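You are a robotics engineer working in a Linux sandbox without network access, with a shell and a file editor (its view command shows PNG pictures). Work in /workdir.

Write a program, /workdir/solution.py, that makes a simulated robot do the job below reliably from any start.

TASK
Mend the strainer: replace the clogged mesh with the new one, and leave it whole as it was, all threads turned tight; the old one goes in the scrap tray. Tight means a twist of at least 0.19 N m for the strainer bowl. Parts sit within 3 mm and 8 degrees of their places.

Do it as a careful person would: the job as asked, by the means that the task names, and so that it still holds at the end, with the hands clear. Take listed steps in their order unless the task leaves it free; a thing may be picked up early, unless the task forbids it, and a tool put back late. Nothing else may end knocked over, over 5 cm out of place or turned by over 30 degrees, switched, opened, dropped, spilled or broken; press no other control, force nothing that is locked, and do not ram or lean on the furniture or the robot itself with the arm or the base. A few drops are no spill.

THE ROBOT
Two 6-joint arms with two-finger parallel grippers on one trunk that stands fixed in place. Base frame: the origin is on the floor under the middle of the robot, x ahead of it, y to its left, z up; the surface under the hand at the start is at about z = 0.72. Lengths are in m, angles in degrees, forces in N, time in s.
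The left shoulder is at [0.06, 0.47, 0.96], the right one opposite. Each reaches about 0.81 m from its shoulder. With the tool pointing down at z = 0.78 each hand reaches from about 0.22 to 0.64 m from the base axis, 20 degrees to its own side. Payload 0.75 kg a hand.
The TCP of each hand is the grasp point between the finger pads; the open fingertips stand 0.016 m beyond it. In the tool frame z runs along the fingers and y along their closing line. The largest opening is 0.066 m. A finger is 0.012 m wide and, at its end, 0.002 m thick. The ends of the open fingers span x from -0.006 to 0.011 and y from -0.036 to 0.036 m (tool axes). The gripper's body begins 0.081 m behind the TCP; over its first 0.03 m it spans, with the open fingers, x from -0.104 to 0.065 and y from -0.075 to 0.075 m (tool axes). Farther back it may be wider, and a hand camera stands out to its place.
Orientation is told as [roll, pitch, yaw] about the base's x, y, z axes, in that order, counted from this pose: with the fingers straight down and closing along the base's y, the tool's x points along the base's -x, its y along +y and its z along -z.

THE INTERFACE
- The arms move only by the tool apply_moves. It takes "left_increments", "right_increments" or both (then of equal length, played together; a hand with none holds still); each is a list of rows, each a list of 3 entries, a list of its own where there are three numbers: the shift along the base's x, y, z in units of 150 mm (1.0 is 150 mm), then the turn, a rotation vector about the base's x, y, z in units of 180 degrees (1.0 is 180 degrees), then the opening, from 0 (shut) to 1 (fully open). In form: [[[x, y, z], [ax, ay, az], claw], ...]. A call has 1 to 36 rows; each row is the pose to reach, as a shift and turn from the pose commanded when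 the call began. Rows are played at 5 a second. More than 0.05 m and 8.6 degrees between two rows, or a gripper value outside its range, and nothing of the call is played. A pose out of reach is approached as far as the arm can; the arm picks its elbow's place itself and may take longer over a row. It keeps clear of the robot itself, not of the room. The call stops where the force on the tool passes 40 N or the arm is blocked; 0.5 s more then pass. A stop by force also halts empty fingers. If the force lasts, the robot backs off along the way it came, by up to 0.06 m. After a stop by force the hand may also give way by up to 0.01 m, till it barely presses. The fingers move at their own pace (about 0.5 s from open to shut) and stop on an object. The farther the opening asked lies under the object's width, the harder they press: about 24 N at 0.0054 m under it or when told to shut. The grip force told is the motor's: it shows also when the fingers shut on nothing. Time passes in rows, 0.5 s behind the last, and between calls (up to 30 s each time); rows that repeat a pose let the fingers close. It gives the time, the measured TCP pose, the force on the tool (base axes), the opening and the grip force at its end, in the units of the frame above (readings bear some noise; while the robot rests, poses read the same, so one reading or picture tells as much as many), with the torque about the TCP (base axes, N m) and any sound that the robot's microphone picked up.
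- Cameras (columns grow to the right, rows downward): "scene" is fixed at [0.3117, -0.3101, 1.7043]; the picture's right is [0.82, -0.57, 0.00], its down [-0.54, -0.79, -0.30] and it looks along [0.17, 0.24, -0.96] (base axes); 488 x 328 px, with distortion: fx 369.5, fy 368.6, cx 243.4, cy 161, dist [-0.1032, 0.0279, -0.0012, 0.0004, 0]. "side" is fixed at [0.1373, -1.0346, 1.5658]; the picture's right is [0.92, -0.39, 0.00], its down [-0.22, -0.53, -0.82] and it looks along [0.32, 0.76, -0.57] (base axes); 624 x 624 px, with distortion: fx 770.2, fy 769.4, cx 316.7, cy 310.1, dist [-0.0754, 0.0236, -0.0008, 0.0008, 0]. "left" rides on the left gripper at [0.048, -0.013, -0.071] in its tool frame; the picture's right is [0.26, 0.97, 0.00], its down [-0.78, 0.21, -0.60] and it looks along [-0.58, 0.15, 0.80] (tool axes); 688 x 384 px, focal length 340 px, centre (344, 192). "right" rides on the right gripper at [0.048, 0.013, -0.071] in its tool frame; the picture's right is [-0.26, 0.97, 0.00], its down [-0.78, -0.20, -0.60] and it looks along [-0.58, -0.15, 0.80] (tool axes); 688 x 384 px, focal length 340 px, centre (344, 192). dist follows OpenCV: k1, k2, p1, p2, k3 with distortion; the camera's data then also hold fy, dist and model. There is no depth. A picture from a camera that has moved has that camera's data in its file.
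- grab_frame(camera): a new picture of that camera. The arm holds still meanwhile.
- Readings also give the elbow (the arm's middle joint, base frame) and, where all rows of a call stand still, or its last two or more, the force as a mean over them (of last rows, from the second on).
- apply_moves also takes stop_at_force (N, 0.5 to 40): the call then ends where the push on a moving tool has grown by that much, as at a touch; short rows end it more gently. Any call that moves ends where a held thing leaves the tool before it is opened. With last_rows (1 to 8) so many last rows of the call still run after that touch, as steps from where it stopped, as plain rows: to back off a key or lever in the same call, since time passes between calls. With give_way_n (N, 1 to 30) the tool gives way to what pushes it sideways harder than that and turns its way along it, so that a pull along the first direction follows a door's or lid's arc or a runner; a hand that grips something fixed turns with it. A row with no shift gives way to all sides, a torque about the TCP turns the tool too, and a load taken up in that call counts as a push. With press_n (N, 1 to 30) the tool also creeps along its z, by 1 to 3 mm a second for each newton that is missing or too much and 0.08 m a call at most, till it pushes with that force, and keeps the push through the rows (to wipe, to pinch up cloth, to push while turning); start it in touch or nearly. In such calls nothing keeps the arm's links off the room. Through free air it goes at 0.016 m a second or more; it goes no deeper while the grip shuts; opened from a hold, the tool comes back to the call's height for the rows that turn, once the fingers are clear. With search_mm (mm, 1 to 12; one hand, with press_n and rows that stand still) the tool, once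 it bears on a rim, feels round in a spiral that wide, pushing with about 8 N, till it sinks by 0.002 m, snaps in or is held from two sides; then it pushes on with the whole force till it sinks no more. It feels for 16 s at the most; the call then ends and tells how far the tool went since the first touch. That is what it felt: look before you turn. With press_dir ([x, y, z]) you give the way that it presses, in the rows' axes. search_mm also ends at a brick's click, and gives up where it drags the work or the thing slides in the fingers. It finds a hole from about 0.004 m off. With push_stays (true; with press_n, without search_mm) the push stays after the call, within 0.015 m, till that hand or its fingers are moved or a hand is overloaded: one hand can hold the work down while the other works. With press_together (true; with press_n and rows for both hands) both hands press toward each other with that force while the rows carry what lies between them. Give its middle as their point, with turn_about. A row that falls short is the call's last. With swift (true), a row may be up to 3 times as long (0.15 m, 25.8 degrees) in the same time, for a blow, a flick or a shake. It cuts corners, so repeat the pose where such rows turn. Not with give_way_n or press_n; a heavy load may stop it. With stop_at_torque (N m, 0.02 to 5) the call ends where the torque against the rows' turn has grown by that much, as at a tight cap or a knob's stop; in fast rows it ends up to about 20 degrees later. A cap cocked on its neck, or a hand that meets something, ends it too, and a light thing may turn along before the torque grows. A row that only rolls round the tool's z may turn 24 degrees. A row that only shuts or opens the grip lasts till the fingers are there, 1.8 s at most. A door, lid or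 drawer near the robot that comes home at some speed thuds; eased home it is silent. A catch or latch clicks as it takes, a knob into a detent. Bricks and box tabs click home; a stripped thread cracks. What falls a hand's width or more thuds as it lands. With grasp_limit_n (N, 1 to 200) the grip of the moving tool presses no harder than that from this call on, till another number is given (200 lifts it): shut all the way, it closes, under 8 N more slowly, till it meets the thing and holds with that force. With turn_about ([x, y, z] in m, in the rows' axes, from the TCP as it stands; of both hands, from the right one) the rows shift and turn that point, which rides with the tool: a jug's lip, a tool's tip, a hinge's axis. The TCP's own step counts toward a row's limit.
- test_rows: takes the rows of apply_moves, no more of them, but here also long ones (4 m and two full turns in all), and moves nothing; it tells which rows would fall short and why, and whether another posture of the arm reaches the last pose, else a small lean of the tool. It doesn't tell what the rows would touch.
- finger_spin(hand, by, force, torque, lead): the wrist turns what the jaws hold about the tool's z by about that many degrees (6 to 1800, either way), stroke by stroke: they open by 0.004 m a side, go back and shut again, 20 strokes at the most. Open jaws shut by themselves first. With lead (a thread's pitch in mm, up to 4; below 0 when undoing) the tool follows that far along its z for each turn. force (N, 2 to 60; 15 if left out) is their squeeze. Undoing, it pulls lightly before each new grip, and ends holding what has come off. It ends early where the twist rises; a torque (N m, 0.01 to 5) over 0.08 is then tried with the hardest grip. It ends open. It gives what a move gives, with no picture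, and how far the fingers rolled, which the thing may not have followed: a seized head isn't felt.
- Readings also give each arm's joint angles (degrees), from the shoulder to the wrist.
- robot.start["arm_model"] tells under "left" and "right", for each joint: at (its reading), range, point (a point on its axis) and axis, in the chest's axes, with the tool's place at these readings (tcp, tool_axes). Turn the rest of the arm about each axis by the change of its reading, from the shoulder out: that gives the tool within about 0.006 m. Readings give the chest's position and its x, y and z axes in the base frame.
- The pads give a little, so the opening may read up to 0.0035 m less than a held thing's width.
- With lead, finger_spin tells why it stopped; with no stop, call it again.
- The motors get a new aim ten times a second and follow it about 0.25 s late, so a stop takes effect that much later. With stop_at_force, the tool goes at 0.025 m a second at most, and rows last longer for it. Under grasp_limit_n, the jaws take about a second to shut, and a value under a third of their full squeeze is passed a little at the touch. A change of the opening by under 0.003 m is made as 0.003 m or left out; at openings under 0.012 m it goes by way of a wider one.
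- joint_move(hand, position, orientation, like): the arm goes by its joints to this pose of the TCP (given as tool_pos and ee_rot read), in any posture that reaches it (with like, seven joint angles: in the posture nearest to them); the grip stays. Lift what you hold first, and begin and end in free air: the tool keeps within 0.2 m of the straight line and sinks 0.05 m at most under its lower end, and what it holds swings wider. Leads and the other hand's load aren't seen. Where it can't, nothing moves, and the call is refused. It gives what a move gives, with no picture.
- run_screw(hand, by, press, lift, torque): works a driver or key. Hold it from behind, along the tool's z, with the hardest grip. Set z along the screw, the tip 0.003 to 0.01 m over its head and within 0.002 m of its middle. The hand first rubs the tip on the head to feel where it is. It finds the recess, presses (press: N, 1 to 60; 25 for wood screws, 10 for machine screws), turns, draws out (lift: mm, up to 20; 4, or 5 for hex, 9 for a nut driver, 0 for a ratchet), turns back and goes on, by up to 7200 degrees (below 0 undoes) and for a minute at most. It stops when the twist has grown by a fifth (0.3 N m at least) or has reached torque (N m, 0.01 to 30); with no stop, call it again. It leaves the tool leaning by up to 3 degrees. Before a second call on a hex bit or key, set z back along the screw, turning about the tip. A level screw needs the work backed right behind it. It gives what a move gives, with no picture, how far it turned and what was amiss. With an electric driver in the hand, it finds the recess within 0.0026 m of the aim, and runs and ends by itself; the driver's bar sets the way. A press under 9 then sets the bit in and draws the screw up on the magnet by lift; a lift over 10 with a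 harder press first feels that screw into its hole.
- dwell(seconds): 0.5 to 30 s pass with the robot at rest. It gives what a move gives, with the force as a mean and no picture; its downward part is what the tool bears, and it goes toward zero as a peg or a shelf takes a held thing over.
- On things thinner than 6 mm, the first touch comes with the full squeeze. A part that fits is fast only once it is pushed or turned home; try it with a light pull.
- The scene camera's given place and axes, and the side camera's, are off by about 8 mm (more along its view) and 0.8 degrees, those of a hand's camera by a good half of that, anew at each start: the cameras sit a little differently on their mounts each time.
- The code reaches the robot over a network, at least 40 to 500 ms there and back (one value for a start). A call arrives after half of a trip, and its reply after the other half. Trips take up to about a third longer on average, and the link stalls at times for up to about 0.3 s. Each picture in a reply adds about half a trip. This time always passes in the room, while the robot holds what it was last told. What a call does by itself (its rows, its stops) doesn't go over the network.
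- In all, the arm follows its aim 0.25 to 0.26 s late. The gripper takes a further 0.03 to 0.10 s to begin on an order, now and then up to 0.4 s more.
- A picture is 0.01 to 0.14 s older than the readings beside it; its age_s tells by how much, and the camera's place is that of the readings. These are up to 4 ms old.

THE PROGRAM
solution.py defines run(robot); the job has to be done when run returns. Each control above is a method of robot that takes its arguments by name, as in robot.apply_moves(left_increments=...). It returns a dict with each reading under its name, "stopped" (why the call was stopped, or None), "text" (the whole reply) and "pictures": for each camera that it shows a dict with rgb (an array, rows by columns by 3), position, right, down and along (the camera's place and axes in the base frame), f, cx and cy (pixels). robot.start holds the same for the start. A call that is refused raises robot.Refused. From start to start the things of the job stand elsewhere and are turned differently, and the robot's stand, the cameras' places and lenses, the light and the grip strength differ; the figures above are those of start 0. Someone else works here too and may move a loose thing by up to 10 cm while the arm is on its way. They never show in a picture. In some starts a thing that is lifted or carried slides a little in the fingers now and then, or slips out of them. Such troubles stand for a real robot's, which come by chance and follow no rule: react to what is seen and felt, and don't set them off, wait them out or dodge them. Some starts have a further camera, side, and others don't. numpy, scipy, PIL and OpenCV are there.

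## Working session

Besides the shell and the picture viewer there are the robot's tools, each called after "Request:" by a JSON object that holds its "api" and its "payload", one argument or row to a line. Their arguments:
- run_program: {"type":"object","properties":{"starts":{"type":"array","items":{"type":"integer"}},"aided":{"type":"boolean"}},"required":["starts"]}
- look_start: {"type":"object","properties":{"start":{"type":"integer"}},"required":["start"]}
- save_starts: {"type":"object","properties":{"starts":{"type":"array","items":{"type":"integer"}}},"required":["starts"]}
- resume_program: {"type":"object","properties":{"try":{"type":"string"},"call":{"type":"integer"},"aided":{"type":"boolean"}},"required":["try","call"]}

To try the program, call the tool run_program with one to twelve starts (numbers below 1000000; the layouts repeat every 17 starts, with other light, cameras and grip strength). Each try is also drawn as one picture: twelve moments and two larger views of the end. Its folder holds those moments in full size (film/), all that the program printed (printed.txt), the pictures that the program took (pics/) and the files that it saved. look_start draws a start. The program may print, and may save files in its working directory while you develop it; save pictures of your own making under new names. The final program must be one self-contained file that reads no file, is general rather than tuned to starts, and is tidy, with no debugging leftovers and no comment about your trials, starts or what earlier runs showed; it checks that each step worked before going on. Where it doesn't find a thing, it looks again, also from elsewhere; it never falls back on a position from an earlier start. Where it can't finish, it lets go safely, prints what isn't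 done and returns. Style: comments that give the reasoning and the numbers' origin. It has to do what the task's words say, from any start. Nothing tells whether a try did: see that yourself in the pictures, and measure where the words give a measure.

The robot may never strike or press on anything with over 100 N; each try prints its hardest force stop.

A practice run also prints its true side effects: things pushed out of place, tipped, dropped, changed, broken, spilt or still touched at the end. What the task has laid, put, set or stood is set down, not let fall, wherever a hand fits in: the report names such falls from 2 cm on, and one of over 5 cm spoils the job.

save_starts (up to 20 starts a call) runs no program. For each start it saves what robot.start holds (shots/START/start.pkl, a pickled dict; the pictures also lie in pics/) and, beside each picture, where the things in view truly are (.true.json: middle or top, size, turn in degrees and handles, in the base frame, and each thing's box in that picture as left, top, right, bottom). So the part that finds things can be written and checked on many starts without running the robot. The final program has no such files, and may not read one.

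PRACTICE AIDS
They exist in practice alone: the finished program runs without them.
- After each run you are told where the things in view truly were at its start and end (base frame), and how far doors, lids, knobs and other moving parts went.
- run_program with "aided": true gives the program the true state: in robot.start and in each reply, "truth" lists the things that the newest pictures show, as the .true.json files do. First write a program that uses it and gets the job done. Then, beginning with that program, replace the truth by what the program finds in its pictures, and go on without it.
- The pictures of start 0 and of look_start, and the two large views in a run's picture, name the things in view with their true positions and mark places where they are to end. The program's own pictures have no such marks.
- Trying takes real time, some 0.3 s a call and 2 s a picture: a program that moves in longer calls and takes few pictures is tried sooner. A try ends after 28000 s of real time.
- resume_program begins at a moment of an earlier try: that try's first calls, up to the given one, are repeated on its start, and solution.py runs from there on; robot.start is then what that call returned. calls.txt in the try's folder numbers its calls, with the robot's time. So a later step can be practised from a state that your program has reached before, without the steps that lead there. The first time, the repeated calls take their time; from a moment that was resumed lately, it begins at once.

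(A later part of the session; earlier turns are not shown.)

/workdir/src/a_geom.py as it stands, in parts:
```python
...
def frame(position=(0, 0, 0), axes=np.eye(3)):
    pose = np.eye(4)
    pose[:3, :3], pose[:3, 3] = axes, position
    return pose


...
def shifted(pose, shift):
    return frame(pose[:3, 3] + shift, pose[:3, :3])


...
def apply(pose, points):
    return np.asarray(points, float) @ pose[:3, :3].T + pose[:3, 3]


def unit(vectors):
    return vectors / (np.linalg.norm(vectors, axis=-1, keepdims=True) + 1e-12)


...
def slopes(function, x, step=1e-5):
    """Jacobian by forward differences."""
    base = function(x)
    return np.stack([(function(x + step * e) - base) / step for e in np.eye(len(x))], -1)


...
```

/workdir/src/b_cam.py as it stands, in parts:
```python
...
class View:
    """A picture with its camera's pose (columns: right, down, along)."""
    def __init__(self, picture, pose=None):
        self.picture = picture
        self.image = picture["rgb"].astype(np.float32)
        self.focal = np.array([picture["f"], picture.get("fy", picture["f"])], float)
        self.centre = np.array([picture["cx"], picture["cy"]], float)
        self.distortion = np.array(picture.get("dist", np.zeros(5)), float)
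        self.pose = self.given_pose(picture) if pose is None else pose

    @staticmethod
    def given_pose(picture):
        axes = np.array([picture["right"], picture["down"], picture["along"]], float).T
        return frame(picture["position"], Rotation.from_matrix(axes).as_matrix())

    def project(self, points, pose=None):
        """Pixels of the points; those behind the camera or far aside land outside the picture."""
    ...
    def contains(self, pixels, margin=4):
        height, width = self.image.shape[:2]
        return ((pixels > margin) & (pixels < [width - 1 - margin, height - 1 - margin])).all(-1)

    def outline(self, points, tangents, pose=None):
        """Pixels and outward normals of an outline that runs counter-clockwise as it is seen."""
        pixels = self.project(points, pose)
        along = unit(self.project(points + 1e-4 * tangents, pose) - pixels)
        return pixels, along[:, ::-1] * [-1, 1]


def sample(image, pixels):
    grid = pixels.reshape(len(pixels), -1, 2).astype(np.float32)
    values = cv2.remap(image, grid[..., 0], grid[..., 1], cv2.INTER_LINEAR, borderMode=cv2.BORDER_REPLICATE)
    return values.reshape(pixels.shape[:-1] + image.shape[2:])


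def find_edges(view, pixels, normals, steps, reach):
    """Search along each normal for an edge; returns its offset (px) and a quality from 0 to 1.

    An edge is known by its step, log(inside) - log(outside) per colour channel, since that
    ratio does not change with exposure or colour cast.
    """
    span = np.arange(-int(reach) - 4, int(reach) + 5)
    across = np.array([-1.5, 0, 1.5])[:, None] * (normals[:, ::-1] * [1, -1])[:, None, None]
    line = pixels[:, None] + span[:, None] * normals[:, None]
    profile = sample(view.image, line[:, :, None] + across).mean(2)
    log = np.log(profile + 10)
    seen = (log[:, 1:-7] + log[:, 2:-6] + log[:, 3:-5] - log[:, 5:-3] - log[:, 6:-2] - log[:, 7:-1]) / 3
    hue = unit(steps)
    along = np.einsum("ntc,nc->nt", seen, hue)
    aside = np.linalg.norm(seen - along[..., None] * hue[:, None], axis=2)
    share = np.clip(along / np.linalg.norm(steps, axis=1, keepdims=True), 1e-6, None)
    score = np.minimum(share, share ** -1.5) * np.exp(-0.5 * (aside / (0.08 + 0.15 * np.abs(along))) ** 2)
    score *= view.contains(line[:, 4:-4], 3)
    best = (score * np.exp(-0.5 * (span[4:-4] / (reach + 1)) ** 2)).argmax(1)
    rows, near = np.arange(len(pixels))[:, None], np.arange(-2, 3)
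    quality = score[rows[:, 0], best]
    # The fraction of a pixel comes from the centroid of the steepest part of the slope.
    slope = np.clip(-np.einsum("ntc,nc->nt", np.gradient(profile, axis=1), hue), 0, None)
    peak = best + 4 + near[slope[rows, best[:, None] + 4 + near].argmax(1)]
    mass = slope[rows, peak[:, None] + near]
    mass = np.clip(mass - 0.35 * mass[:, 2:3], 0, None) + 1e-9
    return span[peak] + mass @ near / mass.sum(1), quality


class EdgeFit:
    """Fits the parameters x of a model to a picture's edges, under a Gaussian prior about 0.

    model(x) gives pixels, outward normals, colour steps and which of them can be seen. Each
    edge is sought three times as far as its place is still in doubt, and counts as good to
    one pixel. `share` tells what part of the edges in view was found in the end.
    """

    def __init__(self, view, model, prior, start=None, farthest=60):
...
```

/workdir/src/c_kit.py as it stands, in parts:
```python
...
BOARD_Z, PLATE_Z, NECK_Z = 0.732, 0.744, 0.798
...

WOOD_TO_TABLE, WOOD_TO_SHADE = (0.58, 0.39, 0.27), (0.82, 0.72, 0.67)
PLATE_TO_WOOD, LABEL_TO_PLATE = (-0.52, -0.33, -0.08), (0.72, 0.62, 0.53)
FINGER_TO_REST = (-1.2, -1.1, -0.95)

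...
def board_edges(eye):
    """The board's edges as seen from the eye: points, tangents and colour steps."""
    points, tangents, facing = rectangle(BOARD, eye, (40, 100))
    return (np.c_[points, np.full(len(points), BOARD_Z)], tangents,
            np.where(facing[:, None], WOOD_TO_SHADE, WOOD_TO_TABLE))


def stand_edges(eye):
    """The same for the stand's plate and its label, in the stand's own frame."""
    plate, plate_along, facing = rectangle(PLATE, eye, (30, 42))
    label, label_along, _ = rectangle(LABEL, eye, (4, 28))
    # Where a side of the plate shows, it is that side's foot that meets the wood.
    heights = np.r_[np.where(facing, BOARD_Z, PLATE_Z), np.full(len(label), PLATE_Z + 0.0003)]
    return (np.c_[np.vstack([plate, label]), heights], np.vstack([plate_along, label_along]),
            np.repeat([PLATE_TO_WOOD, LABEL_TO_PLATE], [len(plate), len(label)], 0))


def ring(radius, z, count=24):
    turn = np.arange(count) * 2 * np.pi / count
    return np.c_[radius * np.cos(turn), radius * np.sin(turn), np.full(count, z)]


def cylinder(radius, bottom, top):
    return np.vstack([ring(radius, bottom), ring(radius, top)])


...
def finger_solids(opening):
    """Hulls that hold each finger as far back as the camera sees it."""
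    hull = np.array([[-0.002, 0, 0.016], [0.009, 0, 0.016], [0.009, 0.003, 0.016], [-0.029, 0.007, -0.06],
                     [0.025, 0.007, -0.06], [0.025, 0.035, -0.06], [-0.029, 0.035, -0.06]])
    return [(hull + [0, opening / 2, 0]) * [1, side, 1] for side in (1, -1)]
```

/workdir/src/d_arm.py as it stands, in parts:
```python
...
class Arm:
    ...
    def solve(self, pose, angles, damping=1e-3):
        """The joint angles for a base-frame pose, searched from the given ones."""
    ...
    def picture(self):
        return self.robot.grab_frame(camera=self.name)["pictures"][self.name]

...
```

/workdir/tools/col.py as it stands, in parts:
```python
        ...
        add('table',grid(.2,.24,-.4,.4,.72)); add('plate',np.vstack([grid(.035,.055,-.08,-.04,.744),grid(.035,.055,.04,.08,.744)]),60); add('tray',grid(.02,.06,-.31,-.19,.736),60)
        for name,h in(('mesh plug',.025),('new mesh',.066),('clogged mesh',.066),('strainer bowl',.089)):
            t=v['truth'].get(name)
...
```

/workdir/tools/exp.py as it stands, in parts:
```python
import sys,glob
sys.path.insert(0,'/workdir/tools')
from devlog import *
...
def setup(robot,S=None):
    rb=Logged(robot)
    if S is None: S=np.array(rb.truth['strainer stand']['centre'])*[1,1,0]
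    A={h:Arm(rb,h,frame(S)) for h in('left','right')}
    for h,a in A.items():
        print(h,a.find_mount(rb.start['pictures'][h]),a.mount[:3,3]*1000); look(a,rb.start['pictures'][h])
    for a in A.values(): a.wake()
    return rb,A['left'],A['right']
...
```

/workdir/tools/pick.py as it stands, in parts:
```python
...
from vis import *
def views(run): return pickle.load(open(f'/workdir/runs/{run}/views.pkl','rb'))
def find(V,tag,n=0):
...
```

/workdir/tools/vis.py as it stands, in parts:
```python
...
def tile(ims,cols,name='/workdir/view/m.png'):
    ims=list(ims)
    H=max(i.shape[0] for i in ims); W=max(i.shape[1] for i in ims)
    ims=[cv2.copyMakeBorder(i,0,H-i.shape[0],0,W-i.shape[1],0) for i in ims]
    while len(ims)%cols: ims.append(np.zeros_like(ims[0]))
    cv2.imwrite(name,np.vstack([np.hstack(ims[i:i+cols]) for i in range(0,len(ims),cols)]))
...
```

View /workdir/view/m.png

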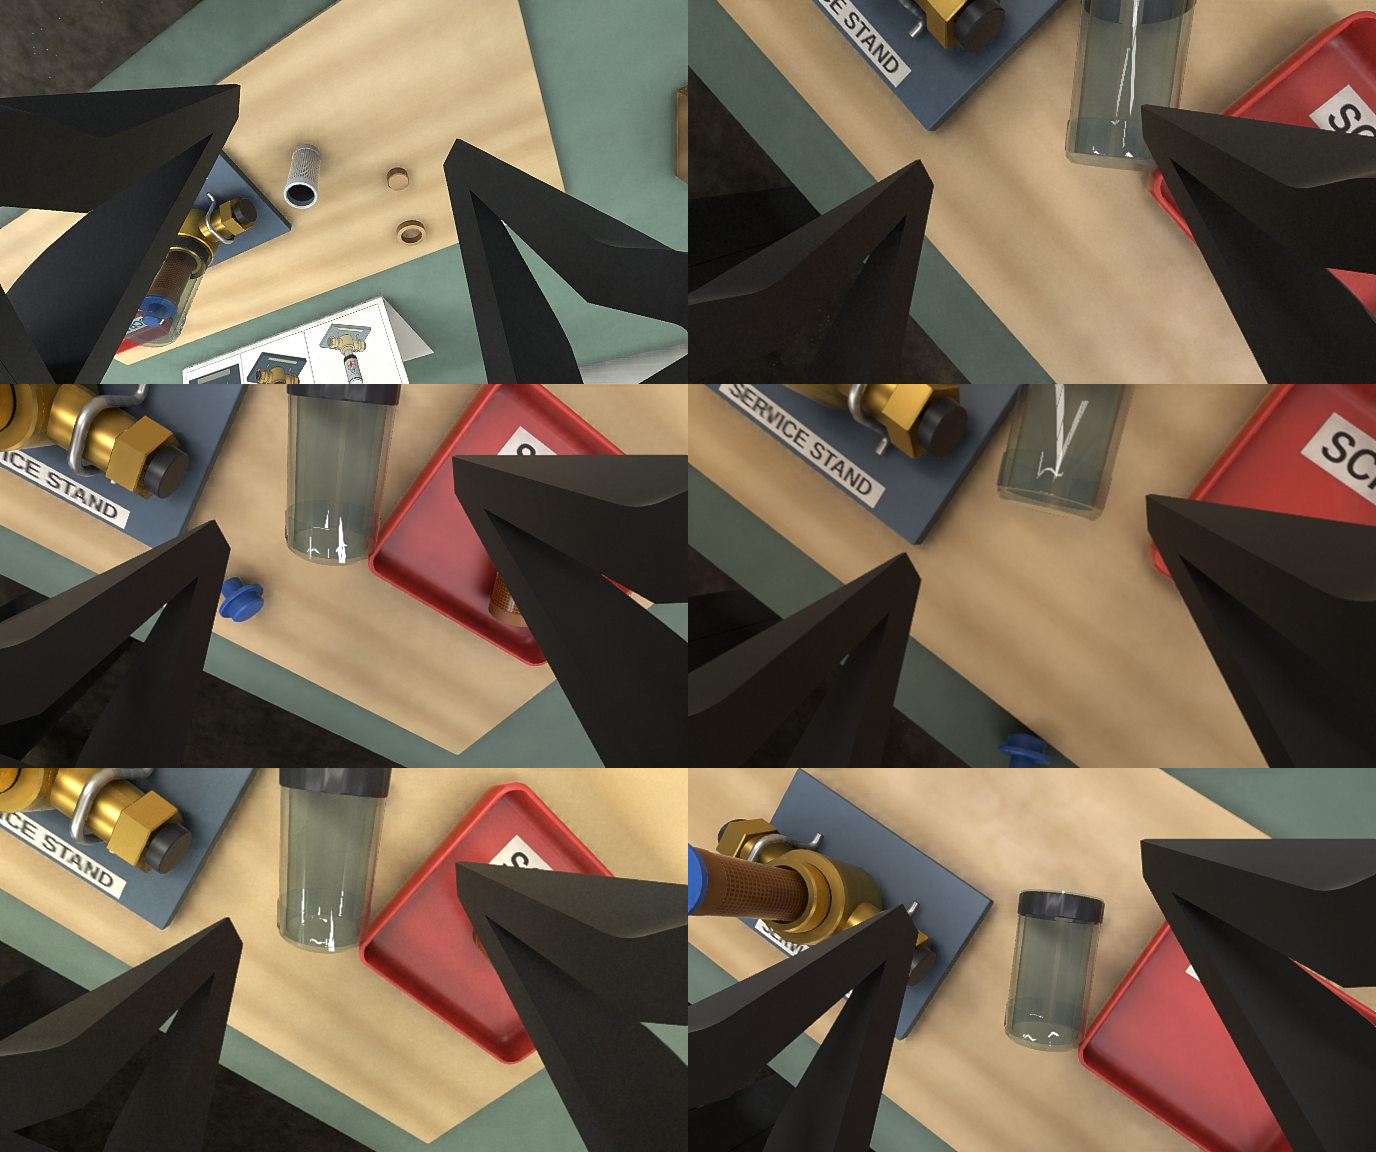

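```bash
cd /workdir; cp -r src old/src_ctx3; python3 - <<'E'
import re
s=open('src/b_cam.py').read()
a=s.index('def find_edges'); b=s.index('class EdgeFit')
s=s[:a]+'''# A judge rates from 0 to 1 whether the colours inside and outside of a line make the edge that
# it stands for. Colours are logarithms, less those of the board's wood, so that neither
# exposure nor colour cast shows in them.

def step_judge(step):
    """For an edge that is known by the ratio of its two colours."""
    hue, size = unit(np.array(step, np.float32)), np.linalg.norm(step)

    def judge(inner, outer):
        along = (inner - outer) @ hue
        aside = np.linalg.norm(inner - outer - along[..., None] * hue, axis=-1)
        share = np.clip(along / size, 1e-6, None)
        return np.minimum(share, share ** -1.5) * np.exp(-0.5 * (aside / (0.08 + 0.15 * np.abs(along))) ** 2)
    return judge


def likeness(colours, colour, spread):
    """How like a colour (brightness, red less green, blue less green) these are, from 0 to 1."""
    red, green, blue = np.moveaxis(colours, -1, 0)
    off = sum(((seen - middle) / sigma) ** 2 for seen, middle, sigma in zip((green, red - green, blue - green), colour, spread))
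    return np.exp(-0.125 * off ** 2)


def find_edges(view, pixels, normals, judges, reach):
    """Search along each normal for an edge; returns its offset (px) and a quality from 0 to 1."""
    span = np.arange(-int(reach) - 4, int(reach) + 5)
    across = np.array([-1.5, 0, 1.5])[:, None] * (normals[:, ::-1] * [1, -1])[:, None, None]
    line = pixels[:, None] + span[:, None] * normals[:, None]
    profile = sample(view.image, line[:, :, None] + across).mean(2)
    log = view.colours(profile)
    inner, outer = (log[:, 1:-7] + log[:, 2:-6] + log[:, 3:-5]) / 3, (log[:, 5:-3] + log[:, 6:-2] + log[:, 7:-1]) / 3
    score = np.zeros(inner.shape[:2])
    for judge in set(judges):
        score[judges == judge] = judge(inner[judges == judge], outer[judges == judge])
    score *= view.contains(line[:, 4:-4], 3)
    best = (score * np.exp(-0.5 * (span[4:-4] / (reach + 1)) ** 2)).argmax(1)
    rows, near = np.arange(len(pixels))[:, None], np.arange(-2, 3)
    quality = score[rows[:, 0], best]
    # The fraction of a pixel comes from the centroid of the steepest part of the slope.
    hue = unit((inner - outer)[rows[:, 0], best])
    slope = np.clip(-np.einsum("ntc,nc->nt", np.gradient(profile, axis=1), hue), 0, None)
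    peak = best + 4 + near[slope[rows, best[:, None] + 4 + near].argmax(1)]
    mass = slope[rows, peak[:, None] + near]
    mass = np.clip(mass - 0.35 * mass[:, 2:3], 0, None) + 1e-9
    return span[peak] + mass @ near / mass.sum(1), quality


class EdgeFit:
    """Fits the parameters x of a model to a picture's edges, under a Gaussian prior about 0.

    model(x) gives the edges that can be seen at x: a function from the parameters to their
    pixels, their outward normals and their judges. Each edge is sought three times as far as
    its place is still in doubt, and counts as good to one pixel. `share` tells what part of
    them was found in the end.
    """

    def __init__(self, view, model, prior, start=None, farthest=60):
        prior = np.diag(np.square(prior)) if np.ndim(prior) == 1 else prior
        stiffness = np.linalg.inv(prior)
        self.x = np.zeros(len(prior)) if start is None else np.array(start, float)
        self.covariance, doubt = prior, None
        for _ in range(9):
            pixels, normals, judges = model(self.x)
            self.sought, self.hits, self.share = len(judges), 0, 0.0
            if self.sought < 8:
                return
            jacobian = slopes(lambda y: (pixels(y) * normals).sum(1), self.x)
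            if doubt is None:
                doubt = min(farthest, 3 * np.sqrt(np.percentile(((jacobian @ prior) * jacobian).sum(1), 90)))
            reach = max(3.0, doubt)
            offset, quality = find_edges(view, pixels(self.x), normals, judges, reach)
            trust = np.clip((quality - 0.15) / 0.35, 0, 1)
            change = np.zeros(len(prior))
            for scale in np.maximum(reach / np.array([1, 2, 3, 5, 8, 8]), 0.7):
                weight = trust / (1 + ((jacobian @ change - offset) / scale) ** 2) ** 2
                information = jacobian.T @ (jacobian * weight[:, None]) + stiffness
                change = np.linalg.solve(information, jacobian.T @ (weight * offset) - stiffness @ self.x)
            self.debug = pixels(self.x + change), weight
            self.x, self.covariance = self.x + change, np.linalg.inv(information)
            self.hits = int((weight > 0.25).sum())
            self.share = self.hits / self.sought
            if doubt < 3:
                return
            doubt *= 0.55


'''
open('src/b_cam.py','w').write(s)
s=open('src/b_cam.py').read()
s=s.replace('''        self.pose = self.given_pose(picture) if pose is None else pose
''','''        self.pose = self.given_pose(picture) if pose is None else pose
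        self.wood = np.array([170, 137, 99], np.float32)
        self.hidden = np.zeros(self.image.shape[:2], bool)
''')
s=s.replace('''    def outline(self, points, tangents, pose=None):
        """Pixels and outward normals of an outline that runs counter-clockwise as it is seen."""
        pixels = self.project(points, pose)
        along = unit(self.project(points + 1e-4 * tangents, pose) - pixels)
        return pixels, along[:, ::-1] * [-1, 1]
''','''    def normals(self, points, tangents, pose=None):
        """Outward normals in the picture of an outline that runs counter-clockwise as it is seen."""
        along = unit(self.project(points + 1e-4 * tangents, pose) - self.project(points, pose))
        return along[:, ::-1] * [-1, 1]

    def colours(self, rgb):
        return np.log((rgb + 10) / (self.wood + 10))

    def hide(self, solids, margin=4):
        """Leave out the pixels that these convex solids (each a cloud of points) cover."""
        mask = np.zeros(self.image.shape[:2], np.uint8)
        for solid in solids:
            solid = solid[(solid - self.pose[:3, 3]) @ self.pose[:3, 2] > 0.004]
            if len(solid) >= 3:
                hull = cv2.convexHull(np.clip(self.project(solid), -2e4, 2e4).round().astype(np.int32))
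                cv2.fillConvexPoly(mask, hull, 1)
        self.hidden = cv2.dilate(mask, np.ones((2 * margin + 1,) * 2, np.uint8)) > 0

    def shows(self, pixels):
        at = np.clip(pixels.round(), 0, np.array(self.hidden.shape[::-1]) - 1).astype(int)
        return self.contains(pixels) & ~self.hidden[at[..., 1], at[..., 0]]
''')
open('src/b_cam.py','w').write(s.rstrip()+'\n\n\n')
s=open('src/c_kit.py').read()
s=s.replace('''WOOD_TO_TABLE, WOOD_TO_SHADE = (0.58, 0.39, 0.27), (0.82, 0.72, 0.67)
PLATE_TO_WOOD, LABEL_TO_PLATE = (-0.52, -0.33, -0.08), (0.72, 0.62, 0.53)
FINGER_TO_REST = (-1.2, -1.1, -0.95)''','''WOOD_TO_TABLE, WOOD_TO_SHADE = step_judge((0.58, 0.39, 0.27)), step_judge((0.82, 0.72, 0.67))
PLATE_TO_WOOD, LABEL_TO_PLATE = step_judge((-0.52, -0.33, -0.08)), step_judge((0.72, 0.62, 0.53))
FINGER_TO_REST = step_judge((-1.2, -1.1, -0.95))''')
s=s.replace("np.where(facing[:, None], WOOD_TO_SHADE, WOOD_TO_TABLE)","np.where(facing, WOOD_TO_SHADE, WOOD_TO_TABLE)").replace("[len(plate), len(label)], 0))","[len(plate), len(label)]))").replace("points, tangents and colour steps","points, tangents and judges")
open('src/c_kit.py','w').write(s)
E
cat > src/c_parts.py <<'E'
# ---------------------------------------------------------------- the loose parts
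# A part's frame has its origin in the middle of its foot and z along its axis.

def colour_judge(colour, spread):
    """For the outline of a part of known colour, before whatever lies behind it."""
    def judge(inner, outer):
        contrast = np.linalg.norm(inner - outer, axis=-1)
        return likeness(inner, colour, spread) * contrast / (contrast + 0.15)
    return judge


def bore_judge(colour, spread):
    """For the mouth of a tube: dark inside, with the tube's own colour around it."""
    def judge(inner, outer):
        darker = np.clip((outer - inner).mean(-1) - 0.15, 0, None)
        return likeness(outer, colour, spread) * darker / (darker + 0.15)
    return judge


def glass_judge(inner, outer):
    """Glass dims what lies behind it, whatever its colour."""
    darker = np.clip((outer - inner).mean(-1) - 0.04, 0, None)
    return darker / (darker + 0.15)


def pierces(eye, points, radius, bottom, top):
    """Whether the rays from the eye through the points meet an upright cylinder."""
    ray = points - eye
    ends = (np.array([[bottom], [top]]) - eye[2]) / ray[:, 2]
    nearest = np.clip(-(ray[:, :2] @ eye[:2]) / (ray[:, :2] ** 2).sum(1), ends.min(0), ends.max(0))
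    return np.linalg.norm(eye[:2] + nearest[:, None] * ray[:, :2], axis=1) < radius


class Part:
    """A round part: a stack of cylinders (radius, bottom, top)."""

    def __init__(self, name, stack, colour=None, spread=None, bore=0.0):
        self.name, self.stack, self.bore = name, stack, bore
        self.radius, self.height = max(piece[0] for piece in stack), stack[-1][2]
        self.glass = colour is None
        self.judge = glass_judge if self.glass else colour_judge(colour, spread)
        self.bore_judge = bore_judge(colour, spread) if bore else None
        self.cloud = np.vstack([cylinder(*piece) for piece in stack])

    def edges(self, eye, count):
        """Points, tangents and judges of the outline seen from the eye, `count` to a full circle."""
        circle, distance = ring(1, 0, count), np.hypot(*eye[:2])
        around = np.cross(UP, circle)
        points, tangents, judges = [], [], []
        for piece in self.stack:
            radius, bottom, top = piece
            front, lines, ways = circle @ eye > radius, [], []
            for z, outward in ((bottom, -1), (top, 1)):
                rim = front != ((eye[2] - z) * outward > 0)
                lines.append(radius * circle[rim] + z * UP)
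                ways.append(around[rim])
            length = (top - bottom) * distance / np.linalg.norm(eye - UP * top)
            steps = int(length * count / (2 * np.pi * radius) + 0.5) * (distance > radius)
            for turn in np.arctan2(eye[1], eye[0]) + np.array([-1, 1]) * np.arccos(min(1, radius / distance)):
                heights = bottom + (top - bottom) * (np.arange(steps) + 0.5) / max(steps, 1)
                lines.append([radius * np.cos(turn), radius * np.sin(turn), 0] + np.outer(heights, UP))
                ways.append(np.tile(UP, (steps, 1)))
            lines, ways = np.vstack(lines), np.vstack(ways)
            ways *= np.sign((np.cross(lines - eye, ways) * (UP * (bottom + top) / 2 - lines)).sum(1))[:, None]
            bare = np.ones(len(lines), bool)
            for other in set(self.stack) - {piece}:
                bare &= ~pierces(eye, lines, *other)
            points.append(lines[bare])
            tangents.append(ways[bare])
            judges += [self.judge] * bare.sum()
        for z, outward in ((0, -1), (self.height, 1)):
            if self.bore and unit(eye - z * UP)[2] * outward > 0.5:
                points.append(self.bore * circle + z * UP)
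                tangents.append(outward * around)
                judges += [self.bore_judge] * count
        return np.vstack(points), np.vstack(tangents), np.array(judges)

    def fit(self, view, placed, prior, floor=0.0, **options):
        """Fit the pose placed(x) to the part's outline in the view; below `floor` it is sunk in."""
        def model(x):
            pose, eye = placed(x), view.pose[:3, 3]
            points, tangents, judges = self.edges(apply(np.linalg.inv(pose), eye), 48)
            outer = apply(pose, points)
            pixels = view.project(outer)
            # What is nearer to the camera than 0.065 m stands in front of the fingers.
            near = (np.linalg.norm(outer - eye, axis=1) < 0.065) & view.contains(pixels) & (not self.glass)
            seen = (view.shows(pixels) | near) & (outer[:, 2] > floor)
            normals = view.normals(outer, tangents @ pose[:3, :3].T)
            if self.glass:
                # Glass has no outline before the dark floor.
                seen &= view.colours(sample(view.image, (pixels + 6 * normals)[:, None]))[:, 0, 1] > -1.2
            return lambda y: view.project(apply(placed(y), points[seen])), normals[seen], judges[seen]

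        fit = EdgeFit(view, model, prior, **options)
        fit.pose = placed(fit.x)
        return fit


MESH = ((0.0145, 0.0, 0.066),)
BOWL = Part("bowl", ((0.025, 0.0, 0.089),))
PLUG = Part("plug", ((0.0115, 0.0, 0.008), (0.016, 0.008, 0.012), (0.007, 0.012, 0.025)), (-0.6, -0.55, 0.74), (0.6, 0.2, 0.2))
OLD_MESH = Part("clogged mesh", MESH, (-0.8, 0.3, -0.15), (0.5, 0.18, 0.25), bore=0.012)
NEW_MESH = Part("new mesh", MESH, (-0.25, -0.13, 0.24), (0.55, 0.08, 0.1), bore=0.012)


E
cat > tools/pt.py <<'E'
import sys; sys.path.insert(0,'/workdir/tools')
from exp import *
import vis
PARTS={'strainer bowl':BOWL,'mesh plug':PLUG,'clogged mesh':OLD_MESH,'new mesh':NEW_MESH}
def grid(x0,x1,y0,y1,z): return np.array([[x,y,z] for x in np.linspace(x0,x1,14) for y in np.linspace(y0,y1,14)])
WP=np.vstack([grid(-.1,.18,.1,.36,.732),grid(-.1,-.07,-.36,.36,.732),grid(.08,.18,-.17,.36,.732),grid(-.1,0,-.36,-.1,.732)])
def load(run):
    V=pickle.load(open(f'/workdir/runs/{run}/views.pkl','rb')); wood={}
    for i,v in enumerate(V):
        v['i']=i; v['run']=run
        if v['hand']=='scene': continue
        view=View(v['picture'],v['pose']); view.hide([apply(v['tool'],f) for f in finger_solids(v['opening'])])
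        px=view.project(WP); ok=view.shows(px)
        if ok.sum()>25: wood[v['hand']]=np.median(sample(view.image,px[ok]),0)
        view.wood=wood.get(v['hand'],view.wood); v['view']=view
    return V
def show(view,fit,sc=1,label=''):
    im=cv2.resize(view.picture['rgb'][:,:,::-1],None,fx=sc,fy=sc,interpolation=cv2.INTER_CUBIC)
    if fit is not None and hasattr(fit,'debug'):
        for q,w in zip((fit.debug[0]+.5)*sc-.5,fit.debug[1]): cv2.circle(im,tuple((q*16).astype(int)),20,(0,255,0) if w>.25 else (0,0,255),-1,cv2.LINE_AA,4)
    cv2.putText(im,label,(5,im.shape[0]-8),0,.5,(0,255,255),1); return im
E
cat > /tmp/t1.py <<'E'
import sys; sys.path.insert(0,'/workdir/tools')
from pt import *
import collections
D=collections.defaultdict(list); ims=[]
rng=np.random.default_rng(0)
for run in ['023_start4','024_start101','024_start104','024_start107']:
  for v in load(run):
    if 'part' not in v: continue
    part=PARTS[v['part']]; t=v['truth'][v['part']]
    if t['tilt']>3: continue
    f=np.array(t['centre'])-v['S']-UP*part.height/2
    p0=frame(f+rng.normal(0,.002,3))
    fit=part.fit(v['view'],lambda x:shifted(p0,x),[.004,.004,.004],floor=NECK_Z if np.hypot(*f[:2])<.02 else 0)
    k=(v['part'],v['tag'].split()[0],'S' if np.hypot(*f[:2])<.02 else 'B')
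    D[k].append(np.r_[(fit.pose[:3,3]-f)*1e3,fit.share,fit.sought])
    if run=='024_start104' and v['i'] in(3,5,12,15,17,19,21,24,28,30,34,37,39,42,45,49): ims.append(show(v['view'],fit,.62,f'{k} {D[k][-1]}'))
for k in sorted(D):
    a=np.array(D[k]); print(*k,len(a),'mean',a.mean(0)[:3].round(1),'sd',a.std(0)[:3].round(1),'share %.2f %.2f'%(a[:,3].min(),a[:,3].mean()),int(a[:,4].min()))
vis.tile(ims,4)
E
time python3 /tmp/t1.py | sed -e 's/  */ /g'
```

```text
clogged mesh after B 3 mean [ -4.6 -2.6 -13.4] sd [1.4 0.8 0.8] share 0.23 0.26 122
clogged mesh around S 3 mean [-1.6 -3.3 -5.2] sd [0.2 0.2 0.3] share 0.29 0.31 109
clogged mesh carried B 3 mean [-3.2 -2.9 -3.3] sd [1.6 0.7 2.5] share 0.29 0.37 94
clogged mesh far S 3 mean [ -1.5 -2.9 -11.5] sd [0.4 0.7 0.5] share 0.25 0.27 89
clogged mesh gripped S 3 mean [-0.8 -1.5 -2.3] sd [1.3 0.8 2. ] share 0.28 0.55 63
clogged mesh hover B 3 mean [-4.8 -2.5 -5.8] sd [0.4 0.7 1. ] share 0.19 0.24 95
clogged mesh lifted S 3 mean [-2.8 -4.4 -5. ] sd [0.7 0.4 2. ] share 0.25 0.32 94
clogged mesh over S 3 mean [ -1.6 -3.3 -10.6] sd [0.5 0.9 0.9] share 0.28 0.30 91
clogged mesh released B 3 mean [-4.9 -1.9 -5.8] sd [0.7 0.6 0.4] share 0.17 0.21 144
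mesh plug after B 3 mean [-3.8 -0.7 -2.4] sd [2.9 3.2 1.9] share 0.18 0.37 50
mesh plug after S 3 mean [-6.4 0.8 -2.7] sd [1.8 2.3 4.7] share 0.12 0.19 50
mesh plug around B 3 mean [-3.1 2.8 -3.2] sd [7.2 2.5 1.7] share 0.07 0.12 50
mesh plug around S 3 mean [-3.8 -1.4 -3. ] sd [2.5 2.2 3.8] share 0.17 0.33 52
mesh plug carried B 3 mean [-2.4 -2.1 -3.5] sd [0.7 0.4 0.8] share 0.30 0.51 27
mesh plug carried S 3 mean [-2.2 -2.2 -3.6] sd [0.5 0.3 0.4] share 0.39 0.41 26
mesh plug down S 3 mean [-2.6 -2.5 -2.9] sd [0.2 0.3 0.1] share 0.33 0.43 28
mesh plug entered S 3 mean [-2.4 -2.6 -2.9] sd [0.5 0.2 0. ] share 0.23 0.39 27
mesh plug far B 3 mean [4.7 2.3 0.8] sd [1.4 1.8 1.9] share 0.13 0.19 29
mesh plug far S 3 mean [-6.3 0.3 -0.9] sd [3.3 1.8 2.1] share 0.14 0.23 50
mesh plug gripped B 3 mean [-1.1 -2. 1.4] sd [0.3 0.6 2.5] share 0.32 0.46 29
mesh plug gripped S 3 mean [-2.3 -2.5 -3.5] sd [0.5 0.1 0.2] share 0.41 0.52 25
mesh plug hover B 3 mean [-1.2 -1.3 -0. ] sd [1.1 0.5 4.1] share 0.19 0.43 27
mesh plug hover S 3 mean [-1.7 -2.2 -1.2] sd [1. 0.3 3.5] share 0.41 0.45 25
mesh plug lifted B 3 mean [-1.8 -1.8 -0.9] sd [0.7 0.3 1.3] share 0.34 0.44 27
mesh plug lifted S 3 mean [-1.7 -2.2 -2.8] sd [0.4 0.2 0.2] share 0.43 0.49 25
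mesh plug over B 3 mean [-4.6 0.1 -3.7] sd [2.3 2.3 2.5] share 0.10 0.23 50
mesh plug over S 3 mean [-9.1 1.4 0.2] sd [0.5 1. 2.1] share 0.14 0.16 50
mesh plug released B 3 mean [-2.7 0.5 -3.6] sd [4.8 3. 2.2] share 0.08 0.24 50
mesh plug released S 3 mean [-4.9 -2.3 -6.1] sd [2.8 0.7 3. ] share 0.15 0.34 50
new mesh after S 3 mean [ -0.9 -1.6 -22. ] sd [0.6 0.8 7.2] share 0.31 0.43 93
new mesh around B 3 mean [ -3.4 -1.5 -13.4] sd [2.2 0.7 2.5] share 0.39 0.44 96
new mesh carried S 3 mean [-0.6 0.7 -7.2] sd [0.2 1.2 0.8] share 0.25 0.32 73
new mesh down S 4 mean [-0.3 0.6 -7.6] sd [0.8 0.9 5. ] share 0.25 0.45 62
new mesh entered S 3 mean [-1.6 -0.8 -7.7] sd [1.2 1.4 2. ] share 0.16 0.20 64
new mesh far B 3 mean [-0.8 -0. -3.8] sd [1.3 0.2 0.8] share 0.47 0.51 96
new mesh gripped B 3 mean [-1.9 0.1 -8.2] sd [1.8 1.8 1.5] share 0.25 0.32 74
new mesh hover S 3 mean [-1.7 -1. -7.4] sd [1.2 1.7 1.7] share 0.17 0.21 64
new mesh lifted B 3 mean [-1.8 -0.4 -5.2] sd [2.2 1.8 3.3] share 0.27 0.45 75
new mesh over B 3 mean [ -3.2 -1.1 -25.3] sd [1.9 0.2 0.5] share 0.24 0.37 96
new mesh released S 3 mean [ 0.6 -0.3 -3. ] sd [0.9 0.5 2.4] share 0.22 0.48 96
strainer bowl after B 4 mean [-4.4 -2.2 -4.2] sd [3. 1.5 3.9] share 0.00 0.23 0
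strainer bowl after S 10 mean [-2. -2.9 -5.6] sd [2.6 3.3 3.6] share 0.06 0.17 47
strainer bowl around B 3 mean [-1.9 -1.6 -2.8] sd [0.1 0.1 1.6] share 0.31 0.41 76
strainer bowl around S 4 mean [-1.8 -1.7 -3.7] sd [0.1 0.2 0.4] share 0.19 0.26 53
strainer bowl carried B 3 mean [-1. -2.5 -2.9] sd [0.6 0.4 0.2] share 0.31 0.35 49
strainer bowl carried S 3 mean [-2.7 -3.4 -2.2] sd [0.1 0.4 2.1] share 0.24 0.31 56
strainer bowl down S 3 mean [-2.6 -2. -3.6] sd [0.5 0.6 0.3] share 0.20 0.31 37
strainer bowl entered S 3 mean [-1.8 -1.4 -2.7] sd [0.6 0.4 0.2] share 0.23 0.28 40
strainer bowl far B 3 mean [-3. -0.9 -8.6] sd [1.1 1.5 3.7] share 0.10 0.33 49
strainer bowl far S 4 mean [-6.3 -5.8 -6. ] sd [0.7 1. 0.6] share 0.06 0.13 51
strainer bowl gripped B 3 mean [-1.6 -1.5 1.2] sd [0.1 0.3 5.2] share 0.47 0.58 46
strainer bowl gripped S 4 mean [-1.6 -1.7 2.9] sd [0.6 0.5 6.8] share 0.28 0.32 39
strainer bowl hover B 3 mean [-0.1 -1.7 4.5] sd [0.7 0.4 4.7] share 0.51 0.58 41
strainer bowl hover S 3 mean [-2.2 -1.7 -3.2] sd [0.4 0.3 0.7] share 0.22 0.30 43
strainer bowl lifted B 3 mean [-2.9 -2.1 1.4] sd [0.6 0.4 5.6] share 0.30 0.46 40
strainer bowl lifted S 3 mean [-2.2 -3. -2.4] sd [0. 0.5 1.9] share 0.25 0.30 57
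strainer bowl lost S 1 mean [-1.8 2.7 1.6] sd [0. 0. 0.] share 0.32 0.32 22
strainer bowl over B 3 mean [-7.2 -4.3 -7.7] sd [3.6 1.5 8.1] share 0.29 0.31 62
strainer bowl over S 20 mean [-2.7 -0.8 -5.7] sd [1.9 2.9 5.7] share 0.10 0.20 38
strainer bowl released B 3 mean [-1.8 -1.6 -1.7] sd [0.3 0.2 0.2] share 0.41 0.43 78
strainer bowl released S 3 mean [-2. -1.7 -3.4] sd [0.2 0.4 0.4] share 0.24 0.28 51
strainer bowl stop S 1 mean [-11.6 -9.4 1.6] sd [0. 0. 0.] share 0.16 0.16 31
strainer bowl stroke B 2 mean [-1.1 -0.2 1. ] sd [1.4 3. 3.2] share 0.35 0.35 17
strainer bowl stroke S 32 mean [-0.3 -1.6 -1.6] sd [1.9 1.2 2.8] share 0.20 0.33 31
strainer bowl tight S 3 mean [-2.8 0.2 3.5] sd [4.2 1.6 2.6] share 0.14 0.19 36
strainer bowl turned B 1 mean [3.6 2.6 0.7] sd [0. 0. 0.] share 0.00 0.00 0
strainer bowl turned S 7 mean [-3.2 2.3 2.5] sd [2.7 3. 5.1] share 0.12 0.21 50
real	0m3.649s
user	0m3.260s
sys	0m0.516s
```

View /workdir/view/m.png

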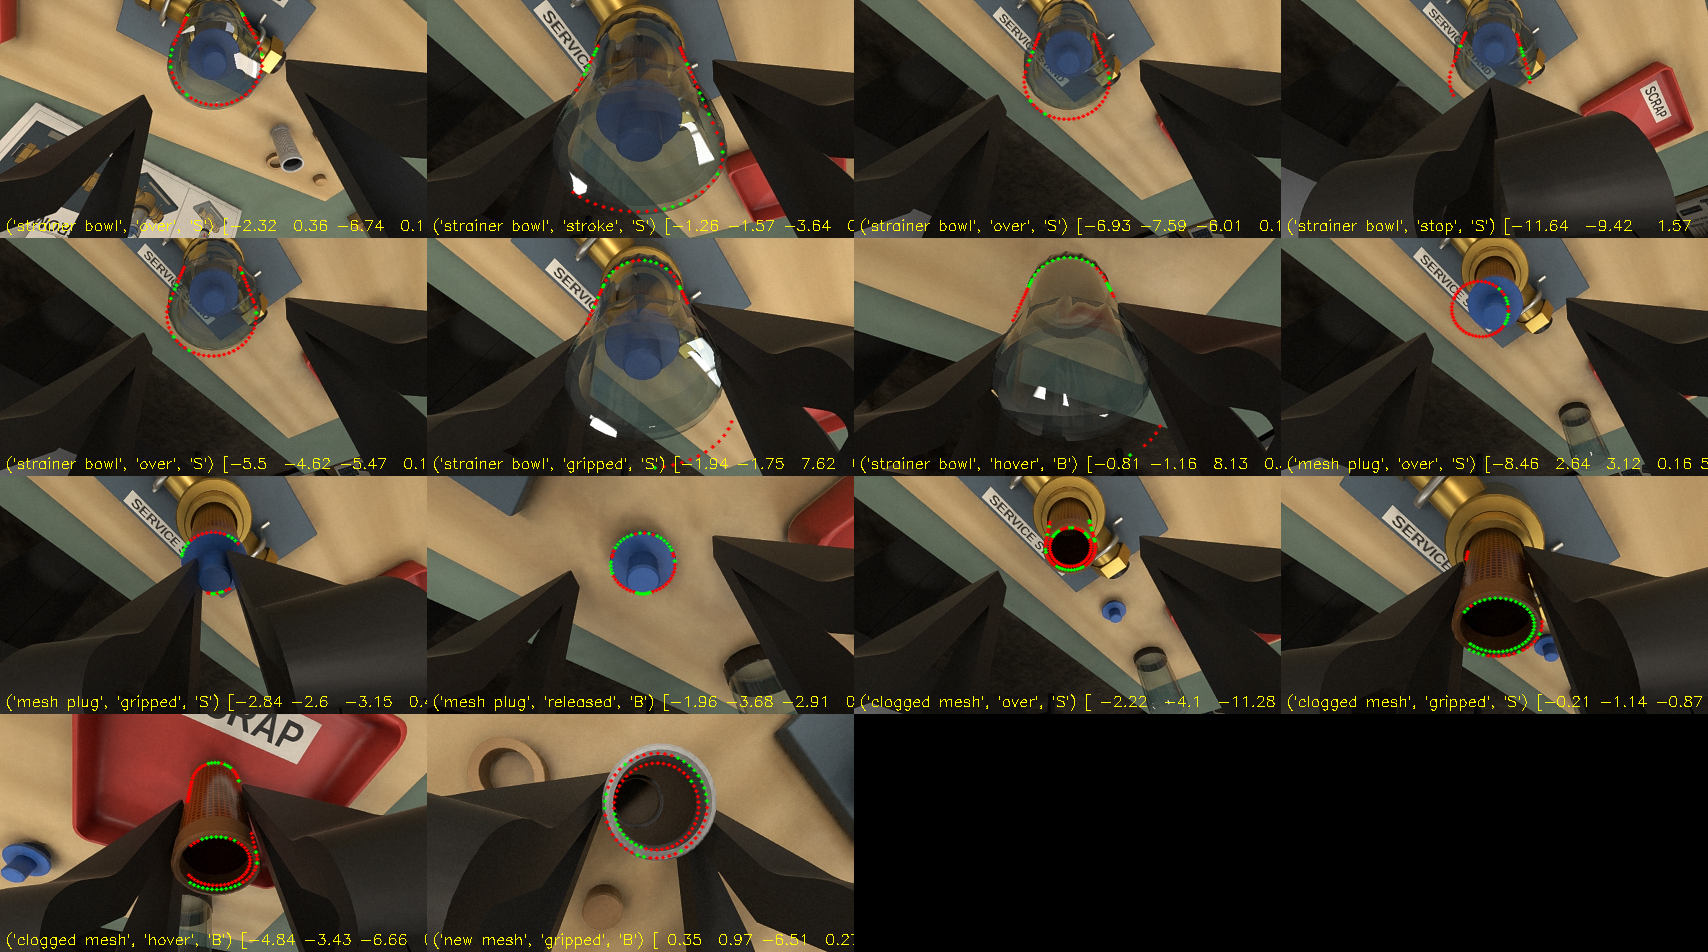

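```bash
cd /workdir; sed -i 's|(UP \* (bottom + top) / 2 - lines)|(lines - UP * (bottom + top) / 2)|' src/c_parts.py; python3 - <<'E'
s=open('/tmp/t1.py').read()
s=s.replace("""k=(v['part'],v['tag'].split()[0],'S' if np.hypot(*f[:2])<.02 else 'B')""","""g=v['tag'].split()[0]; g={'far':'over','after':'over','released':'around','stroke':'around','turned':'around','tight':'around'}.get(g,g); g='held' if v['held'] is not None else g
    k=(v['part'],g,'S' if np.hypot(*f[:2])<.02 else 'B')""").replace("f'{k} {D[k][-1]}'","f'{D[k][-1]}'")
open('/tmp/t1.py','w').write(s)
E
python3 /tmp/t1.py | sed -e 's/  */ /g'
```

```text
clogged mesh around B 3 mean [-0.3 -1.4 -1.1] sd [0.2 0.3 0.1] share 0.48 0.51 144
clogged mesh around S 3 mean [-0.2 -0.9 -1. ] sd [0.2 0.1 0. ] share 0.50 0.59 113
clogged mesh held B 6 mean [-4. -3.3 -3.5] sd [4.1 2.3 3.7] share 0.17 0.38 89
clogged mesh held S 6 mean [-0.7 -1.6 -1.1] sd [0.7 1. 0.3] share 0.49 0.61 63
clogged mesh over B 3 mean [-1.6 -1.8 -4.7] sd [1. 0.5 2.8] share 0.30 0.57 122
clogged mesh over S 6 mean [-0.3 -1.6 -2.1] sd [0.2 0.3 0.2] share 0.73 0.74 93
mesh plug around B 6 mean [-0.8 -2.1 -1.1] sd [0.1 0.3 0.6] share 0.56 0.61 50
mesh plug around S 6 mean [-0.9 -1.8 -1.4] sd [0.3 0.2 0.4] share 0.59 0.69 50
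mesh plug held B 12 mean [-1. -1.7 -1.3] sd [0.3 0.4 0.7] share 0.78 0.87 27
mesh plug held S 18 mean [-0.7 -1.7 -0.9] sd [0.4 0.3 0.5] share 0.70 0.83 27
mesh plug over B 9 mean [-0.9 -2. -2.6] sd [0.4 0.6 0.6] share 0.80 0.91 35
mesh plug over S 9 mean [-0.8 -1.7 -2.2] sd [0.3 0.2 0.3] share 0.68 0.80 50
new mesh around B 3 mean [ -2.3 -1.1 -10.3] sd [2.3 1. 6.6] share 0.42 0.53 96
new mesh around S 3 mean [ 0.9 -0.5 -1.1] sd [0.6 0.5 0.2] share 0.71 0.75 96
new mesh held B 6 mean [-1. 0.4 -2.4] sd [2. 0.7 2.7] share 0.41 0.65 70
new mesh held S 13 mean [ 0.6 -0.2 -0.9] sd [0.8 0.9 0.3] share 0.64 0.72 64
new mesh over B 6 mean [ -1.7 -0.7 -12.3] sd [1.8 0.8 9.8] share 0.24 0.63 96
new mesh over S 3 mean [-0.1 -0.7 -5.5] sd [0.6 0.3 5. ] share 0.28 0.70 95
strainer bowl around B 9 mean [-0.1 -1.4 -2.1] sd [1.4 1.8 1.3] share 0.00 0.37 0
strainer bowl around S 49 mean [-0.5 -0.6 -2.7] sd [1.8 1.2 3.1] share 0.14 0.37 29
strainer bowl held B 12 mean [ 0.2 -1.5 -2.8] sd [0.9 0.4 3.5] share 0.27 0.39 42
strainer bowl held S 20 mean [-0.2 -0.8 -2.2] sd [0.3 1. 1.4] share 0.19 0.40 32
strainer bowl lost S 1 mean [-0.4 -0.5 -1.5] sd [0. 0. 0.] share 0.86 0.86 22
strainer bowl over B 10 mean [-0.7 -0.9 -2. ] sd [0.6 0.4 1.1] share 0.00 0.72 0
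strainer bowl over S 34 mean [-1.1 -0.6 -3.1] sd [0.9 0.6 0.5] share 0.39 0.58 39
```

View /workdir/view/m.png

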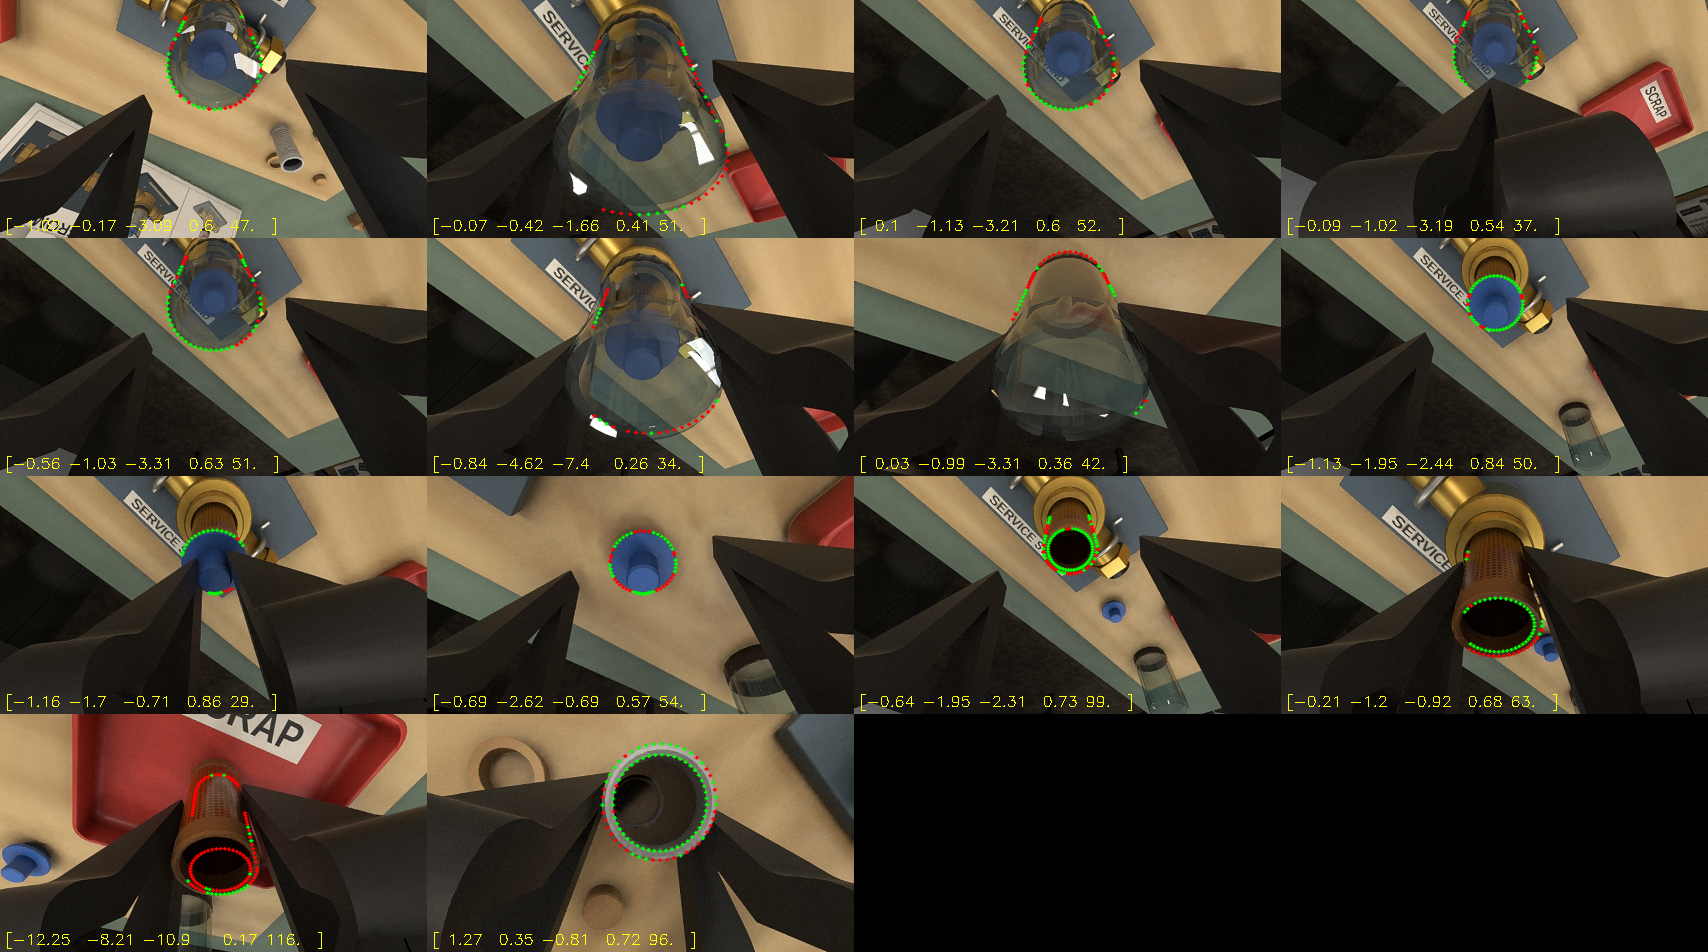

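```bash
cd /workdir; cat > /tmp/t2.py <<'E'
import sys; sys.path.insert(0,'/workdir/tools')
from pt import *
C={}
for run in ['025_start120','025_start121','025_start122','025_start128']:
  for v in load(run):
    if 'view' not in v or not v['tag'].startswith(('survey','dropped')): continue
    S=np.array(v['truth']['strainer stand']['centre'])*[1,1,0]
    for n,p in PARTS.items():
        t=v['truth'].get(n)
        if not t: continue
        c=np.array(t['centre'])-S; view=v['view']; px=view.project(c+np.vstack([ring(.02,0,6),ring(p.height/2.2,0,6)]))
        if view.shows(px).all() and np.hypot(*c[:2])>.03: C.setdefault((n,t['tilt']>30),[]).append((np.linalg.norm(c-view.pose[:3,3]),run,v['i'],c,t,view))
ims=[]
for k,L in C.items():
    L.sort(key=lambda e:e[0])
    for d,run,i,c,t,view in L[:2]:
        q=view.project(c); h=PARTS[k[0]].height*.8*340/d+6
        M=np.array([[190/h,0,190-q[0]*190/h],[0,190/h,190-q[1]*190/h]])
        im=cv2.warpAffine(view.picture['rgb'][:,:,::-1],M,(380,380),flags=cv2.INTER_CUBIC); cv2.putText(im,f"{run[-3:]} {i} d{d:.2f} y{t['yaw']} t{t['tilt']} z{c[2]:.3f}",(2,12),0,.45,(0,255,255),1); ims.append(im)
vis.tile(ims,4)
E
python3 /tmp/t2.py
```

```text
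(no output)
```

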